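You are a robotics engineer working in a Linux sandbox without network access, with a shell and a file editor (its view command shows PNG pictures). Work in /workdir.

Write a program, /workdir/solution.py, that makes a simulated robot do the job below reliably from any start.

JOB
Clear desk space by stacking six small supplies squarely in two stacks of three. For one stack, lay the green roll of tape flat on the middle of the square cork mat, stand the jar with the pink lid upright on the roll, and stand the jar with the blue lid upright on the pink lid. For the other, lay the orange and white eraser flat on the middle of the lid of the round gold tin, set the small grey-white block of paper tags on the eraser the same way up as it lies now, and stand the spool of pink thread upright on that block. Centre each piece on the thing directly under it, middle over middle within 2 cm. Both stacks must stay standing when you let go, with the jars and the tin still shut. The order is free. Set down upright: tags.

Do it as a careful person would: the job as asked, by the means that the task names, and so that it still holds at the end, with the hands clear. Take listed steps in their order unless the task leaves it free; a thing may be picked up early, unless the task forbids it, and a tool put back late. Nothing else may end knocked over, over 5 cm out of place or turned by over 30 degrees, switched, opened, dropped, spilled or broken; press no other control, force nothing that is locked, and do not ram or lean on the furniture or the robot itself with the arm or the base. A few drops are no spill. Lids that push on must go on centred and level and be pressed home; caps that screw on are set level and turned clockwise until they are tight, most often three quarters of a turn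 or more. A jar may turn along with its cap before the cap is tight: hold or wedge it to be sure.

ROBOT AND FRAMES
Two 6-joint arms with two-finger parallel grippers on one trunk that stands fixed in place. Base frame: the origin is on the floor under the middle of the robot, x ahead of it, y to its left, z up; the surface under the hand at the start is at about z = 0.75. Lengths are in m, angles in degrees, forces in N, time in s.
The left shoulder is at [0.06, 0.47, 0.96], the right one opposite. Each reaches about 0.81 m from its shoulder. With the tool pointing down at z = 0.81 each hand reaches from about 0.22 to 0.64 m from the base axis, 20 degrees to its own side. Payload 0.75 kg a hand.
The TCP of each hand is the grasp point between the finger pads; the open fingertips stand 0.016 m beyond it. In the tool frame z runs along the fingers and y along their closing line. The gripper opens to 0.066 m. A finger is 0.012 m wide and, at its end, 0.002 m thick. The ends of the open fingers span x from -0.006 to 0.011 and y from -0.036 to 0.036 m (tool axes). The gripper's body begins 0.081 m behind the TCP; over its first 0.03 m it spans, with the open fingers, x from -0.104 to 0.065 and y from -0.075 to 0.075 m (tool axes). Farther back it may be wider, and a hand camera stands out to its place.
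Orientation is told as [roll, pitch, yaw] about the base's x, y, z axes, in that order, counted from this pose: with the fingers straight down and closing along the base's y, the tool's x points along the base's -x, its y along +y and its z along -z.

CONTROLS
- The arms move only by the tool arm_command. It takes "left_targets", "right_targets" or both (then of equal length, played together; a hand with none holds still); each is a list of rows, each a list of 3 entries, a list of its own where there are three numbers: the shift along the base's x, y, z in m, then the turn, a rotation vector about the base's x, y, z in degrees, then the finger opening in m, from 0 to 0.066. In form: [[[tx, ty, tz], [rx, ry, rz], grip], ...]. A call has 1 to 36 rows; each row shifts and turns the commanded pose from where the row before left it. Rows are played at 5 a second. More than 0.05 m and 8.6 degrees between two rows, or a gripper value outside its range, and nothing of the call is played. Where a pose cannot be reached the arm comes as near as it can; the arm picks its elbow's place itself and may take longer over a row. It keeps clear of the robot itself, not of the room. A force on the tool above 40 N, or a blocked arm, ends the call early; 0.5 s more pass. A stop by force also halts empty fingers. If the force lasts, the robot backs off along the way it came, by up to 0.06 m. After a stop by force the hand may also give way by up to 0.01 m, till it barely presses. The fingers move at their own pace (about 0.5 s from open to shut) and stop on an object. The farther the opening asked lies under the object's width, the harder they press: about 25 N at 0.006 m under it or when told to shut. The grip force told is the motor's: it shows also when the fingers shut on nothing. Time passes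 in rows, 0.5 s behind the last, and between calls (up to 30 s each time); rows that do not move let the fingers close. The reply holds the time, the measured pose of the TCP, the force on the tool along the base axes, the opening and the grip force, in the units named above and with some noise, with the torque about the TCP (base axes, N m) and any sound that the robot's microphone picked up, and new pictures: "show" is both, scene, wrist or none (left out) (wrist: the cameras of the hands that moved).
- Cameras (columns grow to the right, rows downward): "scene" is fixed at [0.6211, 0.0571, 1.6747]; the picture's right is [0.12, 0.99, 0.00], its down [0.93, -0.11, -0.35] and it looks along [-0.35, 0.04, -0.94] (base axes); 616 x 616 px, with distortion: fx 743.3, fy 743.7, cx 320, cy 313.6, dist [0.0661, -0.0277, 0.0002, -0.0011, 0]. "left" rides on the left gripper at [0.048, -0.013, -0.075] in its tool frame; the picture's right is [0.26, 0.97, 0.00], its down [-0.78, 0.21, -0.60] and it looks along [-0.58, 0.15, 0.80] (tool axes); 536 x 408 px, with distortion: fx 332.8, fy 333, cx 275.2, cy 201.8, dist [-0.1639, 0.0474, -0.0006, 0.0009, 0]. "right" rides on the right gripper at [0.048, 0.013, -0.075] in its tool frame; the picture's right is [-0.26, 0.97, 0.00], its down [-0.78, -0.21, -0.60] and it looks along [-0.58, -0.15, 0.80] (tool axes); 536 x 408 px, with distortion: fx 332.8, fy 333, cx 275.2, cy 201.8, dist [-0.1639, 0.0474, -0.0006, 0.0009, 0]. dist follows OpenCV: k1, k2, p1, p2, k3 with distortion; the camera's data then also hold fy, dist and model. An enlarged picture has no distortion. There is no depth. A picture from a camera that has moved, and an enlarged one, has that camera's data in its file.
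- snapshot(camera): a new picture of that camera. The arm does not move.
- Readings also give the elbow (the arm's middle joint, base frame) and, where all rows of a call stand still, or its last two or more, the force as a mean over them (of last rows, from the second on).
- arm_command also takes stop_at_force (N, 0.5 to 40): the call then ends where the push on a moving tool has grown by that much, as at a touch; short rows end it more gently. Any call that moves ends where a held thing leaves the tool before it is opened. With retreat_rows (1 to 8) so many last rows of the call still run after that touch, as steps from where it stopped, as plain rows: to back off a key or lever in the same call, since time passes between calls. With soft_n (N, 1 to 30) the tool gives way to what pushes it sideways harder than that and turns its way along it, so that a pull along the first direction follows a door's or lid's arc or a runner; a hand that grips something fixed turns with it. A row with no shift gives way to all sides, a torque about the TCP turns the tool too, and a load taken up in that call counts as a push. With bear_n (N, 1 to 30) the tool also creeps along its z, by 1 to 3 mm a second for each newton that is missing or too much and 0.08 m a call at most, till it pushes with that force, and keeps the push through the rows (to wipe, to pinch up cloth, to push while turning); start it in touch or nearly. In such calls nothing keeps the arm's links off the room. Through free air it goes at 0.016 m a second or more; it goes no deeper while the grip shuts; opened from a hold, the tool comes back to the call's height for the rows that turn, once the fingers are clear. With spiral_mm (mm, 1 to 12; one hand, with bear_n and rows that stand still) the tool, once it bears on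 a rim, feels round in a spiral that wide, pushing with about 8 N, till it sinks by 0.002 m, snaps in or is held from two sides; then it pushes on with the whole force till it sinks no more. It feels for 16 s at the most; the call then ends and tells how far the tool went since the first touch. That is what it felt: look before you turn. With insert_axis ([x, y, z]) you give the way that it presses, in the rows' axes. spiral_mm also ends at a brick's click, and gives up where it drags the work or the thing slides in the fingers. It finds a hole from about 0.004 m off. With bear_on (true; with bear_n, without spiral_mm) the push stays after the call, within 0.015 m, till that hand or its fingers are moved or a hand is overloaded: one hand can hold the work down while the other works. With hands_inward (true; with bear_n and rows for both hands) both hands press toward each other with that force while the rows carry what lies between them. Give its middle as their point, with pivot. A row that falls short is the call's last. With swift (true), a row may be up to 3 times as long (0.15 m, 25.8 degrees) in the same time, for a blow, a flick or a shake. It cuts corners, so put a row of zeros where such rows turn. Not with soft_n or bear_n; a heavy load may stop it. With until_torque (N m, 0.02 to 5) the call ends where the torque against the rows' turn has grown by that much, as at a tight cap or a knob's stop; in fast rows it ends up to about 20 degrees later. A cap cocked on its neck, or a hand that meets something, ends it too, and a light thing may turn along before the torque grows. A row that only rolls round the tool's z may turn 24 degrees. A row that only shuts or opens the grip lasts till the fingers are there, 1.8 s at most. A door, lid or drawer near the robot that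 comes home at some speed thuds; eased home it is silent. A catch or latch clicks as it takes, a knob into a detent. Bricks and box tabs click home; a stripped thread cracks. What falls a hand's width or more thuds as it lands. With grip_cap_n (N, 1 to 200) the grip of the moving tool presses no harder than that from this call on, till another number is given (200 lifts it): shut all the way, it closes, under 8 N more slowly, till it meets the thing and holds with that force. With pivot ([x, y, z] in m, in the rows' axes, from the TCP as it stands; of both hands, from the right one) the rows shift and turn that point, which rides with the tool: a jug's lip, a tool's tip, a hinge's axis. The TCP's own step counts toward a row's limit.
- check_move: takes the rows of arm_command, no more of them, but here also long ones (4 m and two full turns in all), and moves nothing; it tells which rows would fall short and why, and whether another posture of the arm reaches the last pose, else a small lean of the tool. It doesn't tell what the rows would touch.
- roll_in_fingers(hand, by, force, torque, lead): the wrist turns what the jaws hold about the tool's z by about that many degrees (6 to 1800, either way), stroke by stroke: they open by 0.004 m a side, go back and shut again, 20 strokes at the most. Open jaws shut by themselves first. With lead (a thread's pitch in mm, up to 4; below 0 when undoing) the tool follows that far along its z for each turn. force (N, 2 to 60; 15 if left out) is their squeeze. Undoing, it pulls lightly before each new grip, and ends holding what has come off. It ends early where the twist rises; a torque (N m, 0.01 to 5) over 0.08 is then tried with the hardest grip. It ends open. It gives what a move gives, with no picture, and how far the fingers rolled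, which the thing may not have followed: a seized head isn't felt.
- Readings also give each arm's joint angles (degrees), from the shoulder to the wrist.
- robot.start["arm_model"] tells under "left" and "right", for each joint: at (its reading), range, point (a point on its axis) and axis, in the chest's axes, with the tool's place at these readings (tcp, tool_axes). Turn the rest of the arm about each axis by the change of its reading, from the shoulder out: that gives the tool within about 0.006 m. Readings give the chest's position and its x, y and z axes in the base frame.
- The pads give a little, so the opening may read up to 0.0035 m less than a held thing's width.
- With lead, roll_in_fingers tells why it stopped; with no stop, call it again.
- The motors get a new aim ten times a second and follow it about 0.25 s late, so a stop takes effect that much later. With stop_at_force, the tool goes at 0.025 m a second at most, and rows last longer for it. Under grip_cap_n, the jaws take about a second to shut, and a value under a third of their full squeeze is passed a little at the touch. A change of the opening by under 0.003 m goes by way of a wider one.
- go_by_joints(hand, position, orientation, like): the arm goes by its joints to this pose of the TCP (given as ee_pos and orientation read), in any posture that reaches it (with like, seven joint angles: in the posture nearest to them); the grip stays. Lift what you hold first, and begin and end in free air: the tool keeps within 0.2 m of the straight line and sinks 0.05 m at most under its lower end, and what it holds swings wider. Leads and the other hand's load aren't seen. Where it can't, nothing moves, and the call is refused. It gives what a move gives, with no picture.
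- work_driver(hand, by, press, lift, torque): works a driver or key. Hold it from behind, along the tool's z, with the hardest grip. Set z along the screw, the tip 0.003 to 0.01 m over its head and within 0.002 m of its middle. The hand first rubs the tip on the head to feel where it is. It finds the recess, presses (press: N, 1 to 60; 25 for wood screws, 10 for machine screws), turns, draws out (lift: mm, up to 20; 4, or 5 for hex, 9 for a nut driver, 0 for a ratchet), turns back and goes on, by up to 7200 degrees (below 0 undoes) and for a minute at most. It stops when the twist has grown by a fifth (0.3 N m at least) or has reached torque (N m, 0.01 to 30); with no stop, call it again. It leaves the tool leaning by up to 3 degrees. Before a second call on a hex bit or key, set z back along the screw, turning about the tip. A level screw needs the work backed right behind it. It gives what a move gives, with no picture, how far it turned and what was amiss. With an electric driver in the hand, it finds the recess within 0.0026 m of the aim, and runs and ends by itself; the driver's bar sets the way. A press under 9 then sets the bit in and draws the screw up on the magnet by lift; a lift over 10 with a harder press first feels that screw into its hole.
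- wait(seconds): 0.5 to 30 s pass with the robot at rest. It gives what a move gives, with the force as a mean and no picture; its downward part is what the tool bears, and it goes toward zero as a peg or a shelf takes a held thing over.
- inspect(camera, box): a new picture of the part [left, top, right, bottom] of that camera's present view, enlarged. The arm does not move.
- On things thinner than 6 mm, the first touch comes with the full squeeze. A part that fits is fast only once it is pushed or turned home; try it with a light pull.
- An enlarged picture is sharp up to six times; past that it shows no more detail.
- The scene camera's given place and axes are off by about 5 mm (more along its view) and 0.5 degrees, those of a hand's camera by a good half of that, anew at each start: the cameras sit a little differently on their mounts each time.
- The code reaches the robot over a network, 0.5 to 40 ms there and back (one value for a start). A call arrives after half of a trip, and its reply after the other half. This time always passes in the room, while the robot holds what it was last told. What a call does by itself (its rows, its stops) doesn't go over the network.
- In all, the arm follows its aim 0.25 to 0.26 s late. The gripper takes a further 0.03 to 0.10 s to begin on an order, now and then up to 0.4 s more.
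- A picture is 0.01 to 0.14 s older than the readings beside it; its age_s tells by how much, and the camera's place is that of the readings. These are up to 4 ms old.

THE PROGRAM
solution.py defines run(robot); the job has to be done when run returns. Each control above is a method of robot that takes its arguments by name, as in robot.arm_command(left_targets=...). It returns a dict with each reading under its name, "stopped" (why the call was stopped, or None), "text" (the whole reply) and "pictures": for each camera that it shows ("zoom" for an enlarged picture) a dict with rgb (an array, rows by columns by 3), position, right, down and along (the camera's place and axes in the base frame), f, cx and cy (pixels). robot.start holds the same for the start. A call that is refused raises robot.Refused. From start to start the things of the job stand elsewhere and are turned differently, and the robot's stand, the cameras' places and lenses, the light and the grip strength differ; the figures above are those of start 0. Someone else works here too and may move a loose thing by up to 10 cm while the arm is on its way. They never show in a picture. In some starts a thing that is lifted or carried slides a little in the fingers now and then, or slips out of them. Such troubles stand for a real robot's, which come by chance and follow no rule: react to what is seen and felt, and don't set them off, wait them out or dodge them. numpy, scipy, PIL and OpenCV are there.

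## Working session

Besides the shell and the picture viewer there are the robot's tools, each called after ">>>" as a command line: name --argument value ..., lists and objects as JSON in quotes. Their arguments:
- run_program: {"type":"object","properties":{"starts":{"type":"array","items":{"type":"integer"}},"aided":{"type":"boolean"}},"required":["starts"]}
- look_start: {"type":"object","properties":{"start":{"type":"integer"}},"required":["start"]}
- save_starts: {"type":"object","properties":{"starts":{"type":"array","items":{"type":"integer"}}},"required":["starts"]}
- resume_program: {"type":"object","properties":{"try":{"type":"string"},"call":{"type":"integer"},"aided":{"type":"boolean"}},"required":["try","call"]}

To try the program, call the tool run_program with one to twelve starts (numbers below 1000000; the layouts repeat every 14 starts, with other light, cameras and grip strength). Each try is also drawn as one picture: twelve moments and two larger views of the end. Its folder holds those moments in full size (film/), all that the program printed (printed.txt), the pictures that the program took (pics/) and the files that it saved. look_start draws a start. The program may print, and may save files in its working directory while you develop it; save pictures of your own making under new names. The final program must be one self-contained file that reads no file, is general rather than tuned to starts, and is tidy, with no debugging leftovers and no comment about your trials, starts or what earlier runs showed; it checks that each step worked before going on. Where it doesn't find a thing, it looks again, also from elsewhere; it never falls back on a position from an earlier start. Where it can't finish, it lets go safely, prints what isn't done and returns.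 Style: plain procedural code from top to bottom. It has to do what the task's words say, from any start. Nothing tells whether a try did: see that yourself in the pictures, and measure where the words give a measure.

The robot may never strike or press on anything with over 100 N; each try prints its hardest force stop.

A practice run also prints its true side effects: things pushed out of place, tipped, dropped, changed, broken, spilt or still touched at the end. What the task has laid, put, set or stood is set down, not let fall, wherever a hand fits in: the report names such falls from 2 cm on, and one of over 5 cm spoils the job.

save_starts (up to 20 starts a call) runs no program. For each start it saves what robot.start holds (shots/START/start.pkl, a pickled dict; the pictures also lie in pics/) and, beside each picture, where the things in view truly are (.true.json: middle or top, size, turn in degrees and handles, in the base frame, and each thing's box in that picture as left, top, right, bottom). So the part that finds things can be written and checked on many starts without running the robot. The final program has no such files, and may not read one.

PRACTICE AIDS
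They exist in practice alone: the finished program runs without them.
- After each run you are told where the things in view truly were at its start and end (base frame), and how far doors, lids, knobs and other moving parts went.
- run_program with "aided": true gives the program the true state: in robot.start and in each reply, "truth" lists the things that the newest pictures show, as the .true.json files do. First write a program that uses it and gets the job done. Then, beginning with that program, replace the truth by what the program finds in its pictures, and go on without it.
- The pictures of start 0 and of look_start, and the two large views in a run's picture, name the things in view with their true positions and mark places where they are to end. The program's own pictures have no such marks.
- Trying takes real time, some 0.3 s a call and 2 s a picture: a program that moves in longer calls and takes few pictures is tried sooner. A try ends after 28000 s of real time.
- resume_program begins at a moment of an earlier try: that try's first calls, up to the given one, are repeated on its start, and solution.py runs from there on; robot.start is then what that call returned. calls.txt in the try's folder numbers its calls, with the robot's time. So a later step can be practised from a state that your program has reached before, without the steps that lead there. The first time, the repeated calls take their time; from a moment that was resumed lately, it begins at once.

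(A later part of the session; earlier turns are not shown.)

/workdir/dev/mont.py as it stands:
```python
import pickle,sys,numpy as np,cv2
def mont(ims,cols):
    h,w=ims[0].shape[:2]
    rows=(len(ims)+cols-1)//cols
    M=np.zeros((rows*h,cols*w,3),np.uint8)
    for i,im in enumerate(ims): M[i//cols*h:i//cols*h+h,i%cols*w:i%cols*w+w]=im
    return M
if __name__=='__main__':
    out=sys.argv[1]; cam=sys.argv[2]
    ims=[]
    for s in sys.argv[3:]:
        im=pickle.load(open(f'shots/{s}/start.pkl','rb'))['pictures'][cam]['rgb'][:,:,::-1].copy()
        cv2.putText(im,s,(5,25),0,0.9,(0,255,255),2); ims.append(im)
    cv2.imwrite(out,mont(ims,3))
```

```bash
cd /workdir; ls; ls dev dev/src runs; cat dev/src/10_things.py
```

```text
dev
pics
runs
shots
solution.py
start0
dev:
a.png
b.png
c.png
fing.py
fing2.py
fric.py
fric2.py
fric3.py
lib.py
lst.py
m2.py
mont.py
reg.pkl
src
t_joint.py
t_reg.py
t_scene.py
t_zoom.py
tc.py

dev/src:
10_things.py
20_vision.py
30_hand.py

runs:
002_start9
003_start0
003_start4
003_start6
"""Stack six desk supplies in two stacks of three.

The scene camera maps the desk by fitting a simple solid model of each thing to the picture.
The hand cameras fit the same models to learn where the fingers truly are and how a held thing
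sits in them. Each piece is taken, carried and set down by touch, and looked at again afterwards.
"""
import itertools

import cv2
import numpy as np
from scipy.spatial.transform import Rotation

# ---------------------------------------------------------------- the things

DESK_Z = 0.75
DESK_AREA = ((0.17, 0.68), (-0.42, 0.53))
UP = np.array([0.0, 0.0, 1.0])
STACKS = (("mat", "tape", "pink jar", "blue jar"), ("tin", "eraser", "tags", "spool"))


def disc(radius, low, high, top, side, hole=0.0, rings=()):
    """An upright cylinder with the colours of its ends and side, and circles seen on its ends."""
    return dict(radius=radius, low=low, high=high, top=top, side=side, hole=hole, rings=rings)


def block(x_from, x_to, width, high, colour):
    """A box that lies along the thing's x."""
    return dict(radius=None, low=0.0, high=high, top=colour, side=colour,
                middle=np.array([(x_from + x_to) / 2, 0, high / 2]),
                half=np.array([x_to - x_from, width, high]) / 2)


# A thing's frame has its origin in the middle of its foot. Glass has no colour.
PARTS = {
    "mat": [block(-0.075, 0.075, 0.15, 0.0055, "gold")],
    "tape": [disc(0.031, 0, 0.019, "green", "green", hole=0.017, rings=(0.017, 0.02))],
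    "pink jar": [disc(0.028, 0, 0.062, None, None), disc(0.0262, 0.066, 0.0795, "pink", "pink")],
    "blue jar": [disc(0.024, 0, 0.052, None, None), disc(0.0213, 0.056, 0.0695, "blue", "blue")],
    "tin": [disc(0.035, 0, 0.014, None, None), disc(0.0368, 0.014, 0.0335, "shiny", "gold", rings=(0.034,))],
    "eraser": [block(-0.031, 0.0095, 0.022, 0.012, "orange"), block(0.0095, 0.031, 0.021, 0.0115, "white")],
    "tags": [block(-0.025, 0.025, 0.022, 0.024, "white")],
    "spool": [disc(0.014, 0, 0.003, "white", None), disc(0.012, 0.003, 0.04, None, "pink"),
              disc(0.014, 0.04, 0.043, "white", None, rings=(0.0033,))],
}
HEIGHT = {name: max(part["high"] for part in parts) for name, parts in PARTS.items()}


# ---------------------------------------------------------------- geometry

def unit(vectors):
    return vectors / np.maximum(np.linalg.norm(vectors, axis=-1, keepdims=True), 1e-12)


def turn(rotation_vector):
    return Rotation.from_rotvec(rotation_vector).as_matrix()


def turn_vector(rotation):
    return Rotation.from_matrix(rotation).as_rotvec()


def about(axis, degrees):
    return Rotation.from_euler(axis, degrees, degrees=True).as_matrix()


def pose_of(position, rotation=np.eye(3)):
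    pose = np.eye(4)
    pose[:3, :3], pose[:3, 3] = rotation, position
    return pose


def inverse(pose):
    return pose_of(-pose[:3, 3] @ pose[:3, :3], pose[:3, :3].T)


def to_world(pose, points):
    return points @ pose[:3, :3].T + pose[:3, 3]


def to_local(pose, points):
    return (points - pose[:3, 3]) @ pose[:3, :3]


def shifted(pose, shift):
    return pose_of(pose[:3, 3] + shift, pose[:3, :3])


def nudged(pose, step, pivot):
    """The pose shifted by step[:3] and turned by step[3:] about the pivot."""
    rotation = turn(step[3:])
    return pose_of(pivot + step[:3] + rotation @ (pose[:3, 3] - pivot), rotation @ pose[:3, :3])


def step_between(start, end):
    """The shift and the rotation vector that lead from one pose to another."""
    return np.r_[end[:3, 3] - start[:3, 3], turn_vector(end[:3, :3] @ start[:3, :3].T)]


def middle_of(name, pose):
    return to_world(pose, UP * HEIGHT[name] / 2)


def distance_to(name, pose, points):
    """How far the points lie from the thing's surface; negative inside it."""
    local = to_local(pose, points)
    nearest = np.inf
    for part in PARTS[name]:
        if part["radius"]:
            radial = np.hypot(local[..., 0], local[..., 1])
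            across = np.maximum(radial - part["radius"], part["hole"] - radial if part["hole"] else -1.0)
            gaps = np.stack([across, np.maximum(local[..., 2] - part["high"], part["low"] - local[..., 2])], -1)
        else:
            gaps = np.abs(local - part["middle"]) - part["half"]
        nearest = np.minimum(nearest, np.linalg.norm(np.maximum(gaps, 0), axis=-1) + np.minimum(gaps.max(-1), 0))
    return nearest


def disc_samples(part):
    """Edge samples (point, tangent, both faces' normals) and face samples (point, normal, colour)."""
    edges, faces = [], []
    radius, inner = part["radius"], max(part["rings"]) if part["hole"] else 0.2 * part["radius"]
    for k, angle in enumerate(np.arange(36) * np.pi / 18):
        out = np.array([np.cos(angle), np.sin(angle), 0])
        for z, normal in ((part["high"], UP), (part["low"], -UP)):
            if part["top"]:
                edges.append((out * radius + UP * z, np.cross(UP, out), normal, out))
            edges += [(out * ring + UP * z, np.cross(UP, out), normal, normal)
                      for ring in part["rings"] if ring > 0.01 or k % 4 == 0]
            faces.append((out * (inner + (radius - inner) * (0.3 + 0.2 * (k % 3))) + UP * z, normal, part["top"]))
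        z = part["low"] + (part["high"] - part["low"]) * (0.25 + 0.25 * (k % 3))
        faces.append((out * radius + UP * z, out, part["side"]))
    return edges, faces


def block_samples(part):
    """As disc_samples, for a box."""
    edges, faces = [], []
    axes, half = np.eye(3), part["half"]
    for a, b, c in ((0, 1, 2), (1, 2, 0), (2, 0, 1)):
        count = int(np.clip(half[a] / 0.0017, 1, 28))
        for sign_b, sign_c in itertools.product((-1, 1), repeat=2):
            edges += [(part["middle"] + half * (t * axes[a] + sign_b * axes[b] + sign_c * axes[c]),
                       axes[a], sign_b * axes[b], sign_c * axes[c]) for t in np.linspace(-1, 1, count + 2)[1:-1]]
        for sign, s, t in itertools.product((-1, 1), *[np.linspace(-0.65, 0.65, 4)] * 2):
            faces.append((part["middle"] + half * (sign * axes[a] + s * axes[b] + t * axes[c]),
                          sign * axes[a], part["top"] if min(half[b], half[c]) > 0.004 else None))
    return edges, faces


def model_of(name):
    edges, faces = [], []
    for part in PARTS[name]:
        more_edges, more_faces = disc_samples(part) if part["radius"] else block_samples(part)
        edges += more_edges
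        faces += [face for face in more_faces if face[2]]
    return dict(edges=np.array(edges), faces=np.array([face[:2] for face in faces]),
                colours=np.array([face[2] for face in faces]))


MODELS = {name: model_of(name) for name in PARTS}
```

```bash
cd /workdir; cat dev/src/20_vision.py
```

```text
# ---------------------------------------------------------------- pictures

def view_of(picture):
    """A picture freed of distortion, with its camera's pose and a mask of the pixels that count."""
    rgb = np.ascontiguousarray(picture["rgb"], np.uint8)
    lens = np.array([[picture["f"], 0, picture["cx"]], [0, picture.get("fy", picture["f"]), picture["cy"]], [0, 0, 1]])
    dist = np.array(picture["dist"], float) if "dist" in picture else np.zeros(5)
    pad = 50 if dist[0] < -0.05 else 4
    wide = lens + np.array([[0, 0, pad], [0, 0, pad], [0, 0, 0]])
    rows, columns = rgb.shape[:2]
    u, v = cv2.initUndistortRectifyMap(lens, dist, None, wide, (columns + 2 * pad, rows + 2 * pad), cv2.CV_32F)
    axes = turn(turn_vector(np.array([picture["right"], picture["down"], picture["along"]], float).T))
    image = cv2.remap(rgb.astype(np.float32), u, v, cv2.INTER_LINEAR, borderMode=cv2.BORDER_REPLICATE)
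    return dict(image=cv2.GaussianBlur(image, (0, 0), 0.7), lens=wide, pose=pose_of(picture["position"], axes),
                free=(u > 2) & (v > 2) & (u < columns - 3) & (v < rows - 3), maps={})


def project(view, points):
    seen = to_local(view["pose"], points) @ view["lens"].T
    return seen[..., :2] / np.maximum(seen[..., 2:], 1e-4)


def pixel_values(layer, pixels):
    columns = np.clip(pixels[..., 0] + 0.5, 0, layer.shape[1] - 1).astype(int)
    rows = np.clip(pixels[..., 1] + 0.5, 0, layer.shape[0] - 1).astype(int)
    return layer[rows, columns]


def pixels_per_metre(view, point):
    return view["lens"][0, 0] / max(to_local(view["pose"], point)[2], 0.03)


def edge_normals(view, points, tangents):
    along = unit(project(view, points + 1e-4 * tangents) - project(view, points))
    return np.stack([-along[..., 1], along[..., 0]], -1)


def ramp(values, zero, one):
    return np.clip((values - zero) / (one - zero), 0, 1)


def colour_map(view, colour):
    """For each pixel, from 0 to 1, how well it matches the named colour."""
    if colour not in view["maps"]:
        hue, saturation, value = cv2.split(cv2.cvtColor(view["image"] / 255, cv2.COLOR_RGB2HSV))

        def tint(middle, width, least_saturation, least_value):
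            return (ramp(np.abs((hue - middle + 180) % 360 - 180), width + 6, width)
                    * ramp(saturation, least_saturation - 0.1, least_saturation)
                    * ramp(value, 0.6 * least_value, least_value))

        white = ramp(saturation, 0.36, 0.26) * ramp(value - saturation, 0.1, 0.3)
        gold = tint(32, 13, 0.42, 0.2)
        view["maps"].update(green=tint(115, 40, 0.35, 0.12), blue=tint(215, 22, 0.35, 0.12),
                            pink=tint(342, 19, 0.24, 0.2), orange=tint(24, 14, 0.62, 0.35), gold=gold,
                            white=white, shiny=np.maximum(gold, ramp(value, 0.75, 0.9)))
    return view["maps"][colour]


def edge_map(view, blur):
    """For each pixel, the doubled direction of its edge as a complex number, of length 1 at a clear edge."""
    blur = 1.5 ** np.clip(np.round(np.log(blur) / np.log(1.5)), -1, 4)
    if blur not in view["maps"]:
        image = cv2.GaussianBlur(view["image"], (0, 0), blur)
        scale = 2.5 * np.hypot(blur, 1.0) / 8 / (image.mean(2, keepdims=True) + 30)
        slope = (cv2.Sobel(image, cv2.CV_32F, 1, 0) + 1j * cv2.Sobel(image, cv2.CV_32F, 0, 1)) * scale
        view["maps"][blur] = ((slope ** 2).mean(2) / ((np.abs(slope) ** 2).mean(2) + 0.12 ** 2)).astype(np.complex64)
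    return view["maps"][blur]


def unhidden(points, eye, things):
    """Which of the points no thing hides from the eye."""
    rays = unit(eye - points)
    steps = np.r_[np.arange(0.0015, 0.03, 0.0015), np.arange(0.03, 0.2, 0.005)]
    trail = points[:, None] + rays[:, None] * steps[:, None]
    shown = np.ones(len(points), bool)
    for name, pose in things.items():
        near = np.linalg.norm(np.cross(middle_of(name, pose) - points, rays), axis=1) < 0.055
        if name != "mat" and near.any():
            shown[near] &= distance_to(name, pose, trail[near]).min(1) > -0.0003
    return shown


def outline(view, name, pose, things):
    """The edges and coloured faces of a thing that should show from this camera."""
    model, eye = MODELS[name], to_local(pose, view["pose"][:3, 3])
    edges, faces = model["edges"], model["faces"]
    edges = edges[np.einsum("ijk,ik->ij", edges[:, 2:], eye - edges[:, 0]).max(1) > 0, :2]
    for part in PARTS[name]:
        if part["radius"] and part["side"] and np.hypot(*eye[:2]) > 1.2 * part["radius"]:
            count = int((part["high"] - part["low"]) * np.hypot(*unit(eye)[:2]) / 0.003)
            for sign, z in itertools.product((-1, 1), np.linspace(part["low"], part["high"], count + 2)[1:-1]):
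                angle = np.arctan2(eye[1], eye[0]) + sign * np.arccos(part["radius"] / np.hypot(*eye[:2]))
                edges = np.r_[edges, [[(part["radius"] * np.cos(angle), part["radius"] * np.sin(angle), z), UP]]]
    facing = (faces[:, 1] * unit(eye - faces[:, 0])).sum(1)
    points = to_world(pose, np.r_[edges[:, 0], faces[:, 0]])
    own = unhidden(points, view["pose"][:3, 3], {name: pose}) & np.r_[np.ones(len(edges), bool), facing > 0.25]
    shown = own & unhidden(points, view["pose"][:3, 3], {n: p for n, p in things.items() if n != name})
    edge_shown, face_shown = shown[:len(edges)], shown[len(edges):]
    return dict(edges=points[:len(edges)][edge_shown], tangents=edges[edge_shown, 1] @ pose[:3, :3].T,
                faces=points[len(edges):][face_shown], colours=model["colours"][face_shown],
                facing=facing[face_shown], whole=max(own[:len(edges)].sum(), 1))


def colour_match(view, shape, shifts):
    """For each shift of the outline, how well its faces show their colours; the worst colour counts most."""
    pixels = project(view, shape["faces"] + shifts[:, None])
    weights = pixel_values(view["free"], pixels) * shape["facing"] ** 2
    match = np.minimum(weights.sum(1), 1.0)
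    for colour in set(shape["colours"]):
        own = shape["colours"] == colour
        hits = (pixel_values(colour_map(view, colour), pixels[:, own]) * weights[:, own]).sum(1)
        match = match * (hits + 1) / (weights[:, own].sum(1) + 1)
    return match


def best_shift(view, name, pose, shifts, tolerance, things):
    """Of the shifts of this pose, the one that best matches the picture: (score, pose)."""
    shape = outline(view, name, pose, things)
    if len(shape["edges"]) < 8:
        return 0.0, pose
    colour = colour_match(view, shape, shifts)
    likely = colour >= 0.6 * colour.max()
    shifts, colour = shifts[likely], colour[likely]
    pixels = project(view, shape["edges"] + shifts[:, None])
    normals = edge_normals(view, shape["edges"], shape["tangents"]) @ [1, -1j]
    layer = edge_map(view, 0.6 * tolerance * pixels_per_metre(view, middle_of(name, pose)))
    free = pixel_values(view["free"], pixels)
    agreement = ((pixel_values(layer, pixels) * normals ** 2).real * free).sum(1)
    scores = colour * agreement / (0.8 * free.sum(1) + 0.2 * len(normals))
    return scores.max(), shifted(pose, shifts[scores.argmax()])


def find_edges(view, pixels, normals, reach, dark_inside=False):
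    """How many pixels along each normal the clearest edge nearby lies, and whether there is one."""
    steps = np.arange(-np.ceil(reach) - 1, np.ceil(reach) + 1.1, 0.5)
    trail = (pixels[:, None] + normals[:, None] * steps[:, None]).astype(np.float32)
    sideways = (normals[:, None, ::-1] * [1, -1]).astype(np.float32)
    profile = sum(cv2.remap(view["image"], trail + k * sideways, None, cv2.INTER_LINEAR) for k in (-1, 0, 1)) / 3
    slope = profile[:, 2:] - profile[:, :-2]
    strength = np.maximum(slope[..., 0], 0) if dark_inside else np.sqrt((slope ** 2).mean(2))
    before, here, after = strength[:, :-2], strength[:, 1:-1], strength[:, 2:]
    peaks = (here >= before) & (here > after) & (here > 2.0)
    best = (peaks * np.sqrt(here) * np.exp(-(steps[2:-2] / reach) ** 2)).argmax(1)
    before, here, after, found = (layer[np.arange(len(best)), best] for layer in (before, here, after, peaks))
    return steps[2:-2][best] + 0.25 * found * (before - after) / np.minimum(before - 2 * here + after, -1e-6), found


def edge_equations(view, points, tangents, reach, dark_inside=False):
    """For edge points in view: the points, how their pixel moves with them, their miss and its weight."""
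    pixels = project(view, points)
    free = pixel_values(view["free"], pixels)
    points, pixels = points[free], pixels[free]
    if not len(points):
        return points, points, np.zeros(0), np.zeros(0)
    normals = edge_normals(view, points, tangents[free])
    misses, found = find_edges(view, pixels, normals, reach, dark_inside)
    slopes = np.stack([((project(view, points + 1e-5 * axis) - pixels) * normals).sum(1) / 1e-5
                       for axis in np.eye(3)], 1)
    return points, slopes, misses, found / (1 + (misses / (0.4 * reach)) ** 2)


def fit(view, things, slack, camera_slack=None, pivot=None, first_reach=0.003):
    """Moves the things named in slack, and the camera if it has slack, till their edges meet the picture's.

    A slack holds the expected errors of a pose: three shifts in m and three turns in radians.
    """
    things, names = dict(things), list(slack)
    pivot = view["pose"][:3, 3] if pivot is None else pivot
    spread = np.concatenate([np.zeros(6) if camera_slack is None else camera_slack] + [slack[n] for n in names])
    total = np.zeros(len(spread))
    for k, reach in enumerate(np.geomspace(first_reach, 0.0009, 9)):
        if k % 4 == 0:
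            shapes = {n: (outline(view, n, things[n], things), inverse(things[n])) for n in names}
        matrix, vector = np.eye(len(spread)), -total
        for i, name in enumerate(names):
            shape, middle = shapes[name][0], middle_of(name, things[name])
            moved = things[name] @ shapes[name][1]
            scale = pixels_per_metre(view, middle)
            points, slopes, misses, weights = edge_equations(
                view, to_world(moved, shape["edges"]), shape["tangents"] @ moved[:3, :3].T, max(reach * scale, 1.5))
            rows = np.zeros((len(points), len(spread)))
            rows[:, :6] = -np.c_[slopes, np.cross(points - pivot, slopes)]
            rows[:, 6 * i + 6:6 * i + 12] = np.c_[slopes, np.cross(points - middle, slopes)]
            rows, weights = rows * spread, weights / (0.5 + (0.0004 * scale) ** 2)
            matrix, vector = matrix + rows.T @ (rows * weights[:, None]), vector + rows.T @ (weights * misses)
        change = np.linalg.solve(matrix, vector)
        total += change
        steps = (change * spread).reshape(-1, 6)
        view["pose"] = nudged(view["pose"], steps[0], pivot)
        for name, step in zip(names, steps[1:]):
            things[name] = nudged(things[name], step, middle_of(name, things[name]))
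    return things


def likeness(view, name, pose, things):
    """How well the picture shows the thing at this pose, and what share of it is in sight; both 0 to 1."""
    shape = outline(view, name, pose, things)
    reach = max(0.0012 * pixels_per_metre(view, middle_of(name, pose)), 1.8)
    points, _, misses, weights = edge_equations(view, shape["edges"], shape["tangents"], reach)
    if len(points) < 8:
        return 0.0, 0.0
    free = pixel_values(view["free"], project(view, shape["edges"]))
    normals = edge_normals(view, points, shape["tangents"][free])
    direction = pixel_values(edge_map(view, 0.7), project(view, points) + normals * misses[:, None])
    aligned = (direction * (normals @ [1, -1j]) ** 2).real > 0.7 * np.abs(direction)
    hits = (weights > 0) & (np.abs(misses) < 0.65 * reach) & aligned
    return hits.mean() * np.sqrt(colour_match(view, shape, np.zeros((1, 3)))[0]), len(points) / shape["whole"]


def level_shifts(radius, step):
    count = int(np.ceil(radius / step))
    return np.array([(x * step, y * step, 0) for x, y in itertools.product(range(-count, count + 1), repeat=2)])


SLIDING = np.array([0.01, 0.01, 0, 0, 0, 0.2])
MAIN_COLOUR = {"mat": "gold", "tape": "green", "pink jar": "pink", "blue jar": "blue",
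               "tin": "shiny", "eraser": "orange", "tags": "white", "spool": "white"}
TURNS_TO_TRY = {"mat": range(0, 90, 3), "eraser": range(0, 360, 10), "tags": range(0, 180, 10)}


def first(pair):
    return pair[0]


def likely_spots(view, name, centred, area, cell):
    """Places in the area, about a cell apart, where the thing's main colour shows with edges near it."""
    model = MODELS[name]
    faces = to_world(centred, model["faces"][model["colours"] == MAIN_COLOUR[name], 0])
    step, size = 0.002, np.ptp(faces[:, :2], axis=0).min()
    x, y = np.meshgrid(*[np.arange(low, high + step, step) for low, high in area])
    pixels = project(view, np.stack([x, y, np.full(x.shape, faces[:, 2].max())], -1))
    free = pixel_values(view["free"], pixels).astype(np.float32)
    colour = cv2.GaussianBlur(free * pixel_values(colour_map(view, MAIN_COLOUR[name]), pixels), (0, 0), 0.35 * size / step)
    edges = cv2.GaussianBlur(free * np.abs(pixel_values(edge_map(view, 1.0), pixels)) ** 2, (0, 0), 0.7 * size / step)
    chance = colour * np.sqrt(edges) * (colour > 0.15)
    spots = []
    while len(spots) < 12 and chance.max() > 0:
        best = np.unravel_index(chance.argmax(), chance.shape)
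        spots.append((x[best], y[best]))
        chance[np.maximum(np.abs(x - x[best]), np.abs(y - y[best])) < 0.8 * cell] = 0
    return spots


def search(view, name, resting, area, things):
    """Looks over an area for the thing, at the height and attitude of the resting pose: (likeness, pose)."""
    cell, step = (0.06, 0.004) if name == "mat" else (0.03, 0.002)
    others = {n: p for n, p in things.items() if n != name}
    centred = shifted(resting, -middle_of(name, resting) * [1, 1, 0])
    turns = TURNS_TO_TRY.get(name, (0,) if abs(resting[2, 2]) > 0.9 else range(0, 360, 10))
    found = []
    for x, y in likely_spots(view, name, centred, area, cell):
        found.append(max((best_shift(view, name, pose_of((x, y, 0), about("z", angle)) @ centred,
                                     level_shifts(cell / 2, step), step, others) for angle in turns), key=first))
    best = (0.0, resting)
    for score, pose in sorted(found, key=first, reverse=True)[:4]:
        if score > 0.1:
            pose = fit(view, {**others, name: pose}, {name: SLIDING}, first_reach=1.5 * step)[name]
            match, share = likeness(view, name, pose, others)
            best = max(best, (match * ramp(share, 0.2, 0.6), pose), key=first)
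    return best
```

```bash
cd /workdir; cat dev/src/30_hand.py; cat dev/lib.py; cat dev/fric.py; cat solution.py
```

```text
# ---------------------------------------------------------------- the hand

FULL_OPENING = 0.066
FINGERS_DOWN = np.diag([-1.0, 1.0, -1.0])
PINCH = np.array([0.0036, 0.0, 0.0157])  # midway between the fingertips, in the tool frame

# Corners of the finger on the tool's +y side, with y counted from its pad. The first five run along its outline.
FINGER = np.array([(0.0153, 0.0173, -0.019), (0.0087, 0.0012, 0.0157), (0.0087, 0, 0.0157), (-0.0015, 0, 0.0157),
                   (-0.0242, 0.0063, -0.048), (-0.032, 0.0085, -0.07), (-0.032, 0.042, -0.07),
                   (0.02, 0.032, -0.05), (0.02, 0.0055, -0.045)])
KNUCKLE = np.array([(x, y, z) for y in (0.005, 0.03) for x, z in ((0.03, -0.049), (0.031, -0.06), (0.015, -0.075))])


def finger_points(points, opening, side):
    return (points + [0, opening / 2, 0]) * [1, side, 1]


def read_pose(reply, hand):
    return pose_of(reply[hand + "_ee_pos"], about("xyz", reply[hand + "_orientation"]) @ FINGERS_DOWN)


def mask_fingers(view, tool, opening):
    covered = np.zeros(view["free"].shape, np.uint8)
    for corners, side in itertools.product((FINGER, KNUCKLE), (-1, 1)):
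        pixels = project(view, to_world(tool, finger_points(corners, opening, side)))
        cv2.fillConvexPoly(covered, cv2.convexHull(np.clip(pixels, -9000, 9000).round().astype(np.int32)), 1)
    view["free"] = view["free"] & (cv2.dilate(covered, np.ones((9, 9), np.uint8)) == 0)


def camera_mount(replies, hand):
    """The hand camera's pose in the tool frame, from where the empty fingers show in these replies' pictures."""
    views = [view_of(reply["pictures"][hand]) for reply in replies]
    view = dict(views[-1], image=np.max([each["image"] for each in views], axis=0))
    view["pose"] = inverse(read_pose(replies[-1], hand)) @ view["pose"]
    points, tangents = [], []
    for side in (-1, 1):
        corners = finger_points(FINGER, replies[-1][hand + "_grip_width"], side)
        for i, count in ((0, 14), (2, 7), (3, 20)):
            points += list(np.linspace(corners[i], corners[i + 1], count + 2)[1:-1])
            tangents += [side * unit(corners[i + 1] - corners[i])] * count
    points, tangents = np.array(points), np.array(tangents)

    shifts = np.concatenate([level_shifts(0.008, 0.0006) + UP * z for z in np.arange(-0.015, 0.016, 0.0012)])
    shifts = shifts @ view["pose"][:3, :3].T
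    pixels, normals = project(view, points - shifts[:, None]), edge_normals(view, points, tangents)
    red = view["image"][..., 0]
    dark = np.percentile(pixel_values(red, project(view, points) - 12 * normals), 60)
    red = np.clip(red, dark + 10, dark + 50)
    contrast = (pixel_values(red, pixels + 3 * normals) - pixel_values(red, pixels - 3 * normals)).mean(1)
    view["pose"] = shifted(view["pose"], shifts[contrast.argmax()])
    for reach in (5, 4, 3, 3):
        _, slopes, misses, weights = edge_equations(view, points, tangents, reach, dark_inside=True)
        step = np.linalg.solve(slopes.T @ (slopes * weights[:, None]) + np.eye(3) / 0.002 ** 2, slopes.T @ (weights * misses))
        view["pose"] = shifted(view["pose"], -step)
    return view["pose"]


def best_turn(view, things, pivot, span, step):
    """Turns the camera about the pivot, by up to span degrees an axis, till the things show their colours."""
    shapes = [outline(view, name, pose, things) for name, pose in things.items()]
    points, colours = (np.concatenate([shape[key] for shape in shapes]) for key in ("faces", "colours"))
    turns = np.radians(list(itertools.product(np.arange(-span, span + step / 2, step), repeat=3)))
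    scores = -np.linalg.norm(turns, axis=1)
    for colour in set(colours):
        pixels = project(view, (points[colours == colour] - pivot) @ turn(turns) + pivot)
        layer = cv2.GaussianBlur((colour_map(view, colour) - 0.5) * view["free"], (0, 0), 3)
        scores = scores + pixel_values(layer, pixels).sum(1) * (4 if colour == "gold" else 1)
    view["pose"] = nudged(view["pose"], np.r_[0, 0, 0, turns[scores.argmax()]], pivot)


import glob,pickle,json,sys,time
sys.path.insert(0,'/workdir/dev')
for _f in sorted(glob.glob('/workdir/dev/src/*.py')): exec(compile(open(_f).read(),_f,'exec'))
from mont import mont
np.set_printoptions(suppress=True,precision=2,linewidth=200)
TN={'mat':'cork drying mat','tape':'insulating tape','pink jar':'pearl bead jar','blue jar':'bugle bead jar','tin':'gold candle tin','eraser':'eraser','tags':'price tag pad','spool':'thread spool'}
def truth_of(lst):
    T={t['name']:t for t in lst if 'centre' in t and 'size' in t}
    if 'candle tin lid' in T and 'gold candle tin' not in T: T['gold candle tin']=dict(T['candle tin lid'],foot_top_z=[0.75,0])
    return {n:pose_of(T[k]['centre'][:2]+[T[k]['foot_top_z'][0]],about('z',T[k]['yaw'])) for n,k in TN.items() if k in T}
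def truth_start(s):
    l=[]
    for k in (s%14,s%14+14):
        for c in ('scene','left','right'): l+=json.load(open(f'/workdir/shots/{k}/pics/000_{c}.true.json'))['things']
    return truth_of(l)
def draw(view,things,sc=1,text=''):
    im=view['image'][:,:,::-1].copy(); im[~view['free']]=im[~view['free']]*0.7+[40,0,0]
    im=cv2.resize(im.clip(0,255).astype(np.uint8),None,fx=sc,fy=sc,interpolation=cv2.INTER_CUBIC)
    for n,p in things.items():
        for u in (project(view,outline(view,n,p,things)['edges'])+.5)*sc-.5:
            if abs(u).max()<5000: cv2.circle(im,tuple(np.round(u*16).astype(int)),12,(255,255,0),-1,cv2.LINE_AA,4)
    cv2.putText(im,text,(5,18),0,0.55,(0,255,255),1)
    return im
def loadpic(f):
    p=json.load(open(f[:-4]+'.json')); p['rgb']=cv2.imread(f)[:,:,::-1]; return p
import pickle,sys,numpy as np
from scipy.spatial.transform import Rotation as Ro
np.set_printoptions(suppress=True,precision=2,linewidth=200)
R0=np.diag([-1.,1,-1])
def fk(m,q):
    P=np.array(m['point'])+[0,0,0.96]; A=np.array(m['axis']); R=np.eye(3); t=np.zeros(3); ax=[];pt=[]
    for i,j in enumerate([0,1,3,4,5,6]):
        a=A[j]/np.linalg.norm(A[j]); ax.append(R@a); pt.append(R@P[j]+t)
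        r=Ro.from_rotvec(a*(q[i]-np.radians(m['at'][j]))).as_matrix()
        t=t+R@(P[j]-r@P[j]); R=R@r
    p=R@(np.array(m['tcp'])+[0,0,0.96])+t; Rt=R@np.array(m['tool_axes']).T
    J=np.array([np.r_[np.cross(a,p-o),a] for a,o in zip(ax,pt)]).T
    return p,Rt,J
def jq(r,h): return np.radians(np.delete(r[h+'_joint angles'],2))
if __name__=='__main__':
  L=pickle.load(open(sys.argv[1]+'/log.pkl','rb')); M=L[0][2]['arm_model']
  for tag,h,r,c in L[1:]:
    if h!=sys.argv[2]: continue
    p,R,J=fk(M[h],jq(r,h))
    e=np.r_[c[0]-r[h+'_ee_pos'],(Ro.from_euler('xyz',c[1],degrees=True)*Ro.from_euler('xyz',r[h+'_orientation'],degrees=True).inv()).as_rotvec()]
    el=Ro.from_euler('z',-c[1][2],degrees=True).apply(e[:3])
    print(tag,*(c[0]*1000).round().astype(int),*c[1][1:],'|',*(el*1000).round(1),'|',*np.degrees(np.linalg.solve(J,e)).round(2),'|',r[h+'_contact_force'][2])
import numpy as np, pickle
from scipy.spatial.transform import Rotation as Ro
LOG=[]
def run(robot):
    cmd={h:(np.array(robot.start[h+'_ee_pos']),Ro.from_euler('xyz',robot.start[h+'_orientation'],degrees=True)) for h in ('left','right')}
    LOG.append(('start','',robot.start,None))
    def move(h,p,e=(0,0,0),g=0.066,show=None,tag='',v=0.03,hold=1):
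        p=np.array(p,float); R=Ro.from_euler('xyz',e,degrees=True)
        d=p-cmd[h][0]; rv=(R*cmd[h][1].inv()).as_rotvec(degrees=True)
        n=min(34,int(1.57*max(np.linalg.norm(d)/v,np.linalg.norm(rv)/8))+1)
        s=np.diff(0.5-0.5*np.cos(np.linspace(0,np.pi,n+1)))
        rows=[[list(map(float,d*k)),list(map(float,rv*k)),g] for k in s]+[[[0,0,0],[0,0,0],g]]*hold
        kw={h+'_targets':rows}
        if show: kw['show']=show
        r=robot.arm_command(**kw); cmd[h]=(p,R)
        if r['stopped'] or 'short' in r['text']: print(tag,r['text'])
        LOG.append((tag,h,r,(p,e))); return r
    move('left',(0.28,0.55,1.05)); r=move('right',(0.28,-0.5,1.05),show='scene')
    for h,sg in (('left',1),('right',-1)):
        r=robot.go_by_joints(hand=h,position=[0.3,sg*0.45,1.0],orientation=[0,0,0]); cmd[h]=(np.array([0.3,sg*0.45,1.0]),Ro.identity())
        LOG.append(('joints',h,r,(cmd[h][0],(0,0,0)))); print(r['text'][:700])
        print(robot.check_move(**{h+'_targets':[[[0.6,0,0],[0,0,0],0.066]]})['text'])
        print(robot.check_move(**{h+'_targets':[[[0.01,0,0],[0,0,0],0.066]]})['text'])
        for (x,y,yaw,lean) in [(0.36,0.25,0,0),(0.36,0.2,-45,0),(0.36,0.2,-90,0),(0.45,0.14,-40,15),(0.33,0.05,-60,15),(0.47,0.0,-45,30)]:
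            e=(0,-lean,sg*yaw); p=np.array([x,sg*y,0.97])
            move(h,p,e,show='wrist',tag='hi')
            p[2]=0.9; move(h,p,e,show='wrist',tag='lo',v=0.015)
            if yaw in (-45,-40):
                r=robot.wait(seconds=3); LOG.append(('wait',h,r,(p.copy(),e)))
                for ax in range(3):
                    for k,dd in enumerate([1,1,1,1,1,-1,-1,-1,-1,-1,-1,-1,-1,1,1,1]):
                        if lean==15 and h=='left': continue
                        v=np.zeros(3); v[ax]=dd*0.004
                        p=p+Ro.from_euler('z',sg*yaw,degrees=True).apply(v)
                        move(h,p,e,tag='s%d'%ax,v=0.004,show='wrist' if k in (4,12) and lean!=15 else None)
            p[2]=0.97; move(h,p,e,show='wrist',tag='up')
        move(h,(0.4,sg*0.12,0.93),(0,-10,-sg*45))
        for g in (0.066,0.055,0.04,0.022,0.0):
            move(h,(0.4,sg*0.12,0.93),(0,-10,-sg*45),g=g,show='wrist',tag='grip',hold=4)
        move(h,(0.28,sg*0.52,1.05))
    pickle.dump(LOG,open('log.pkl','wb'))
```

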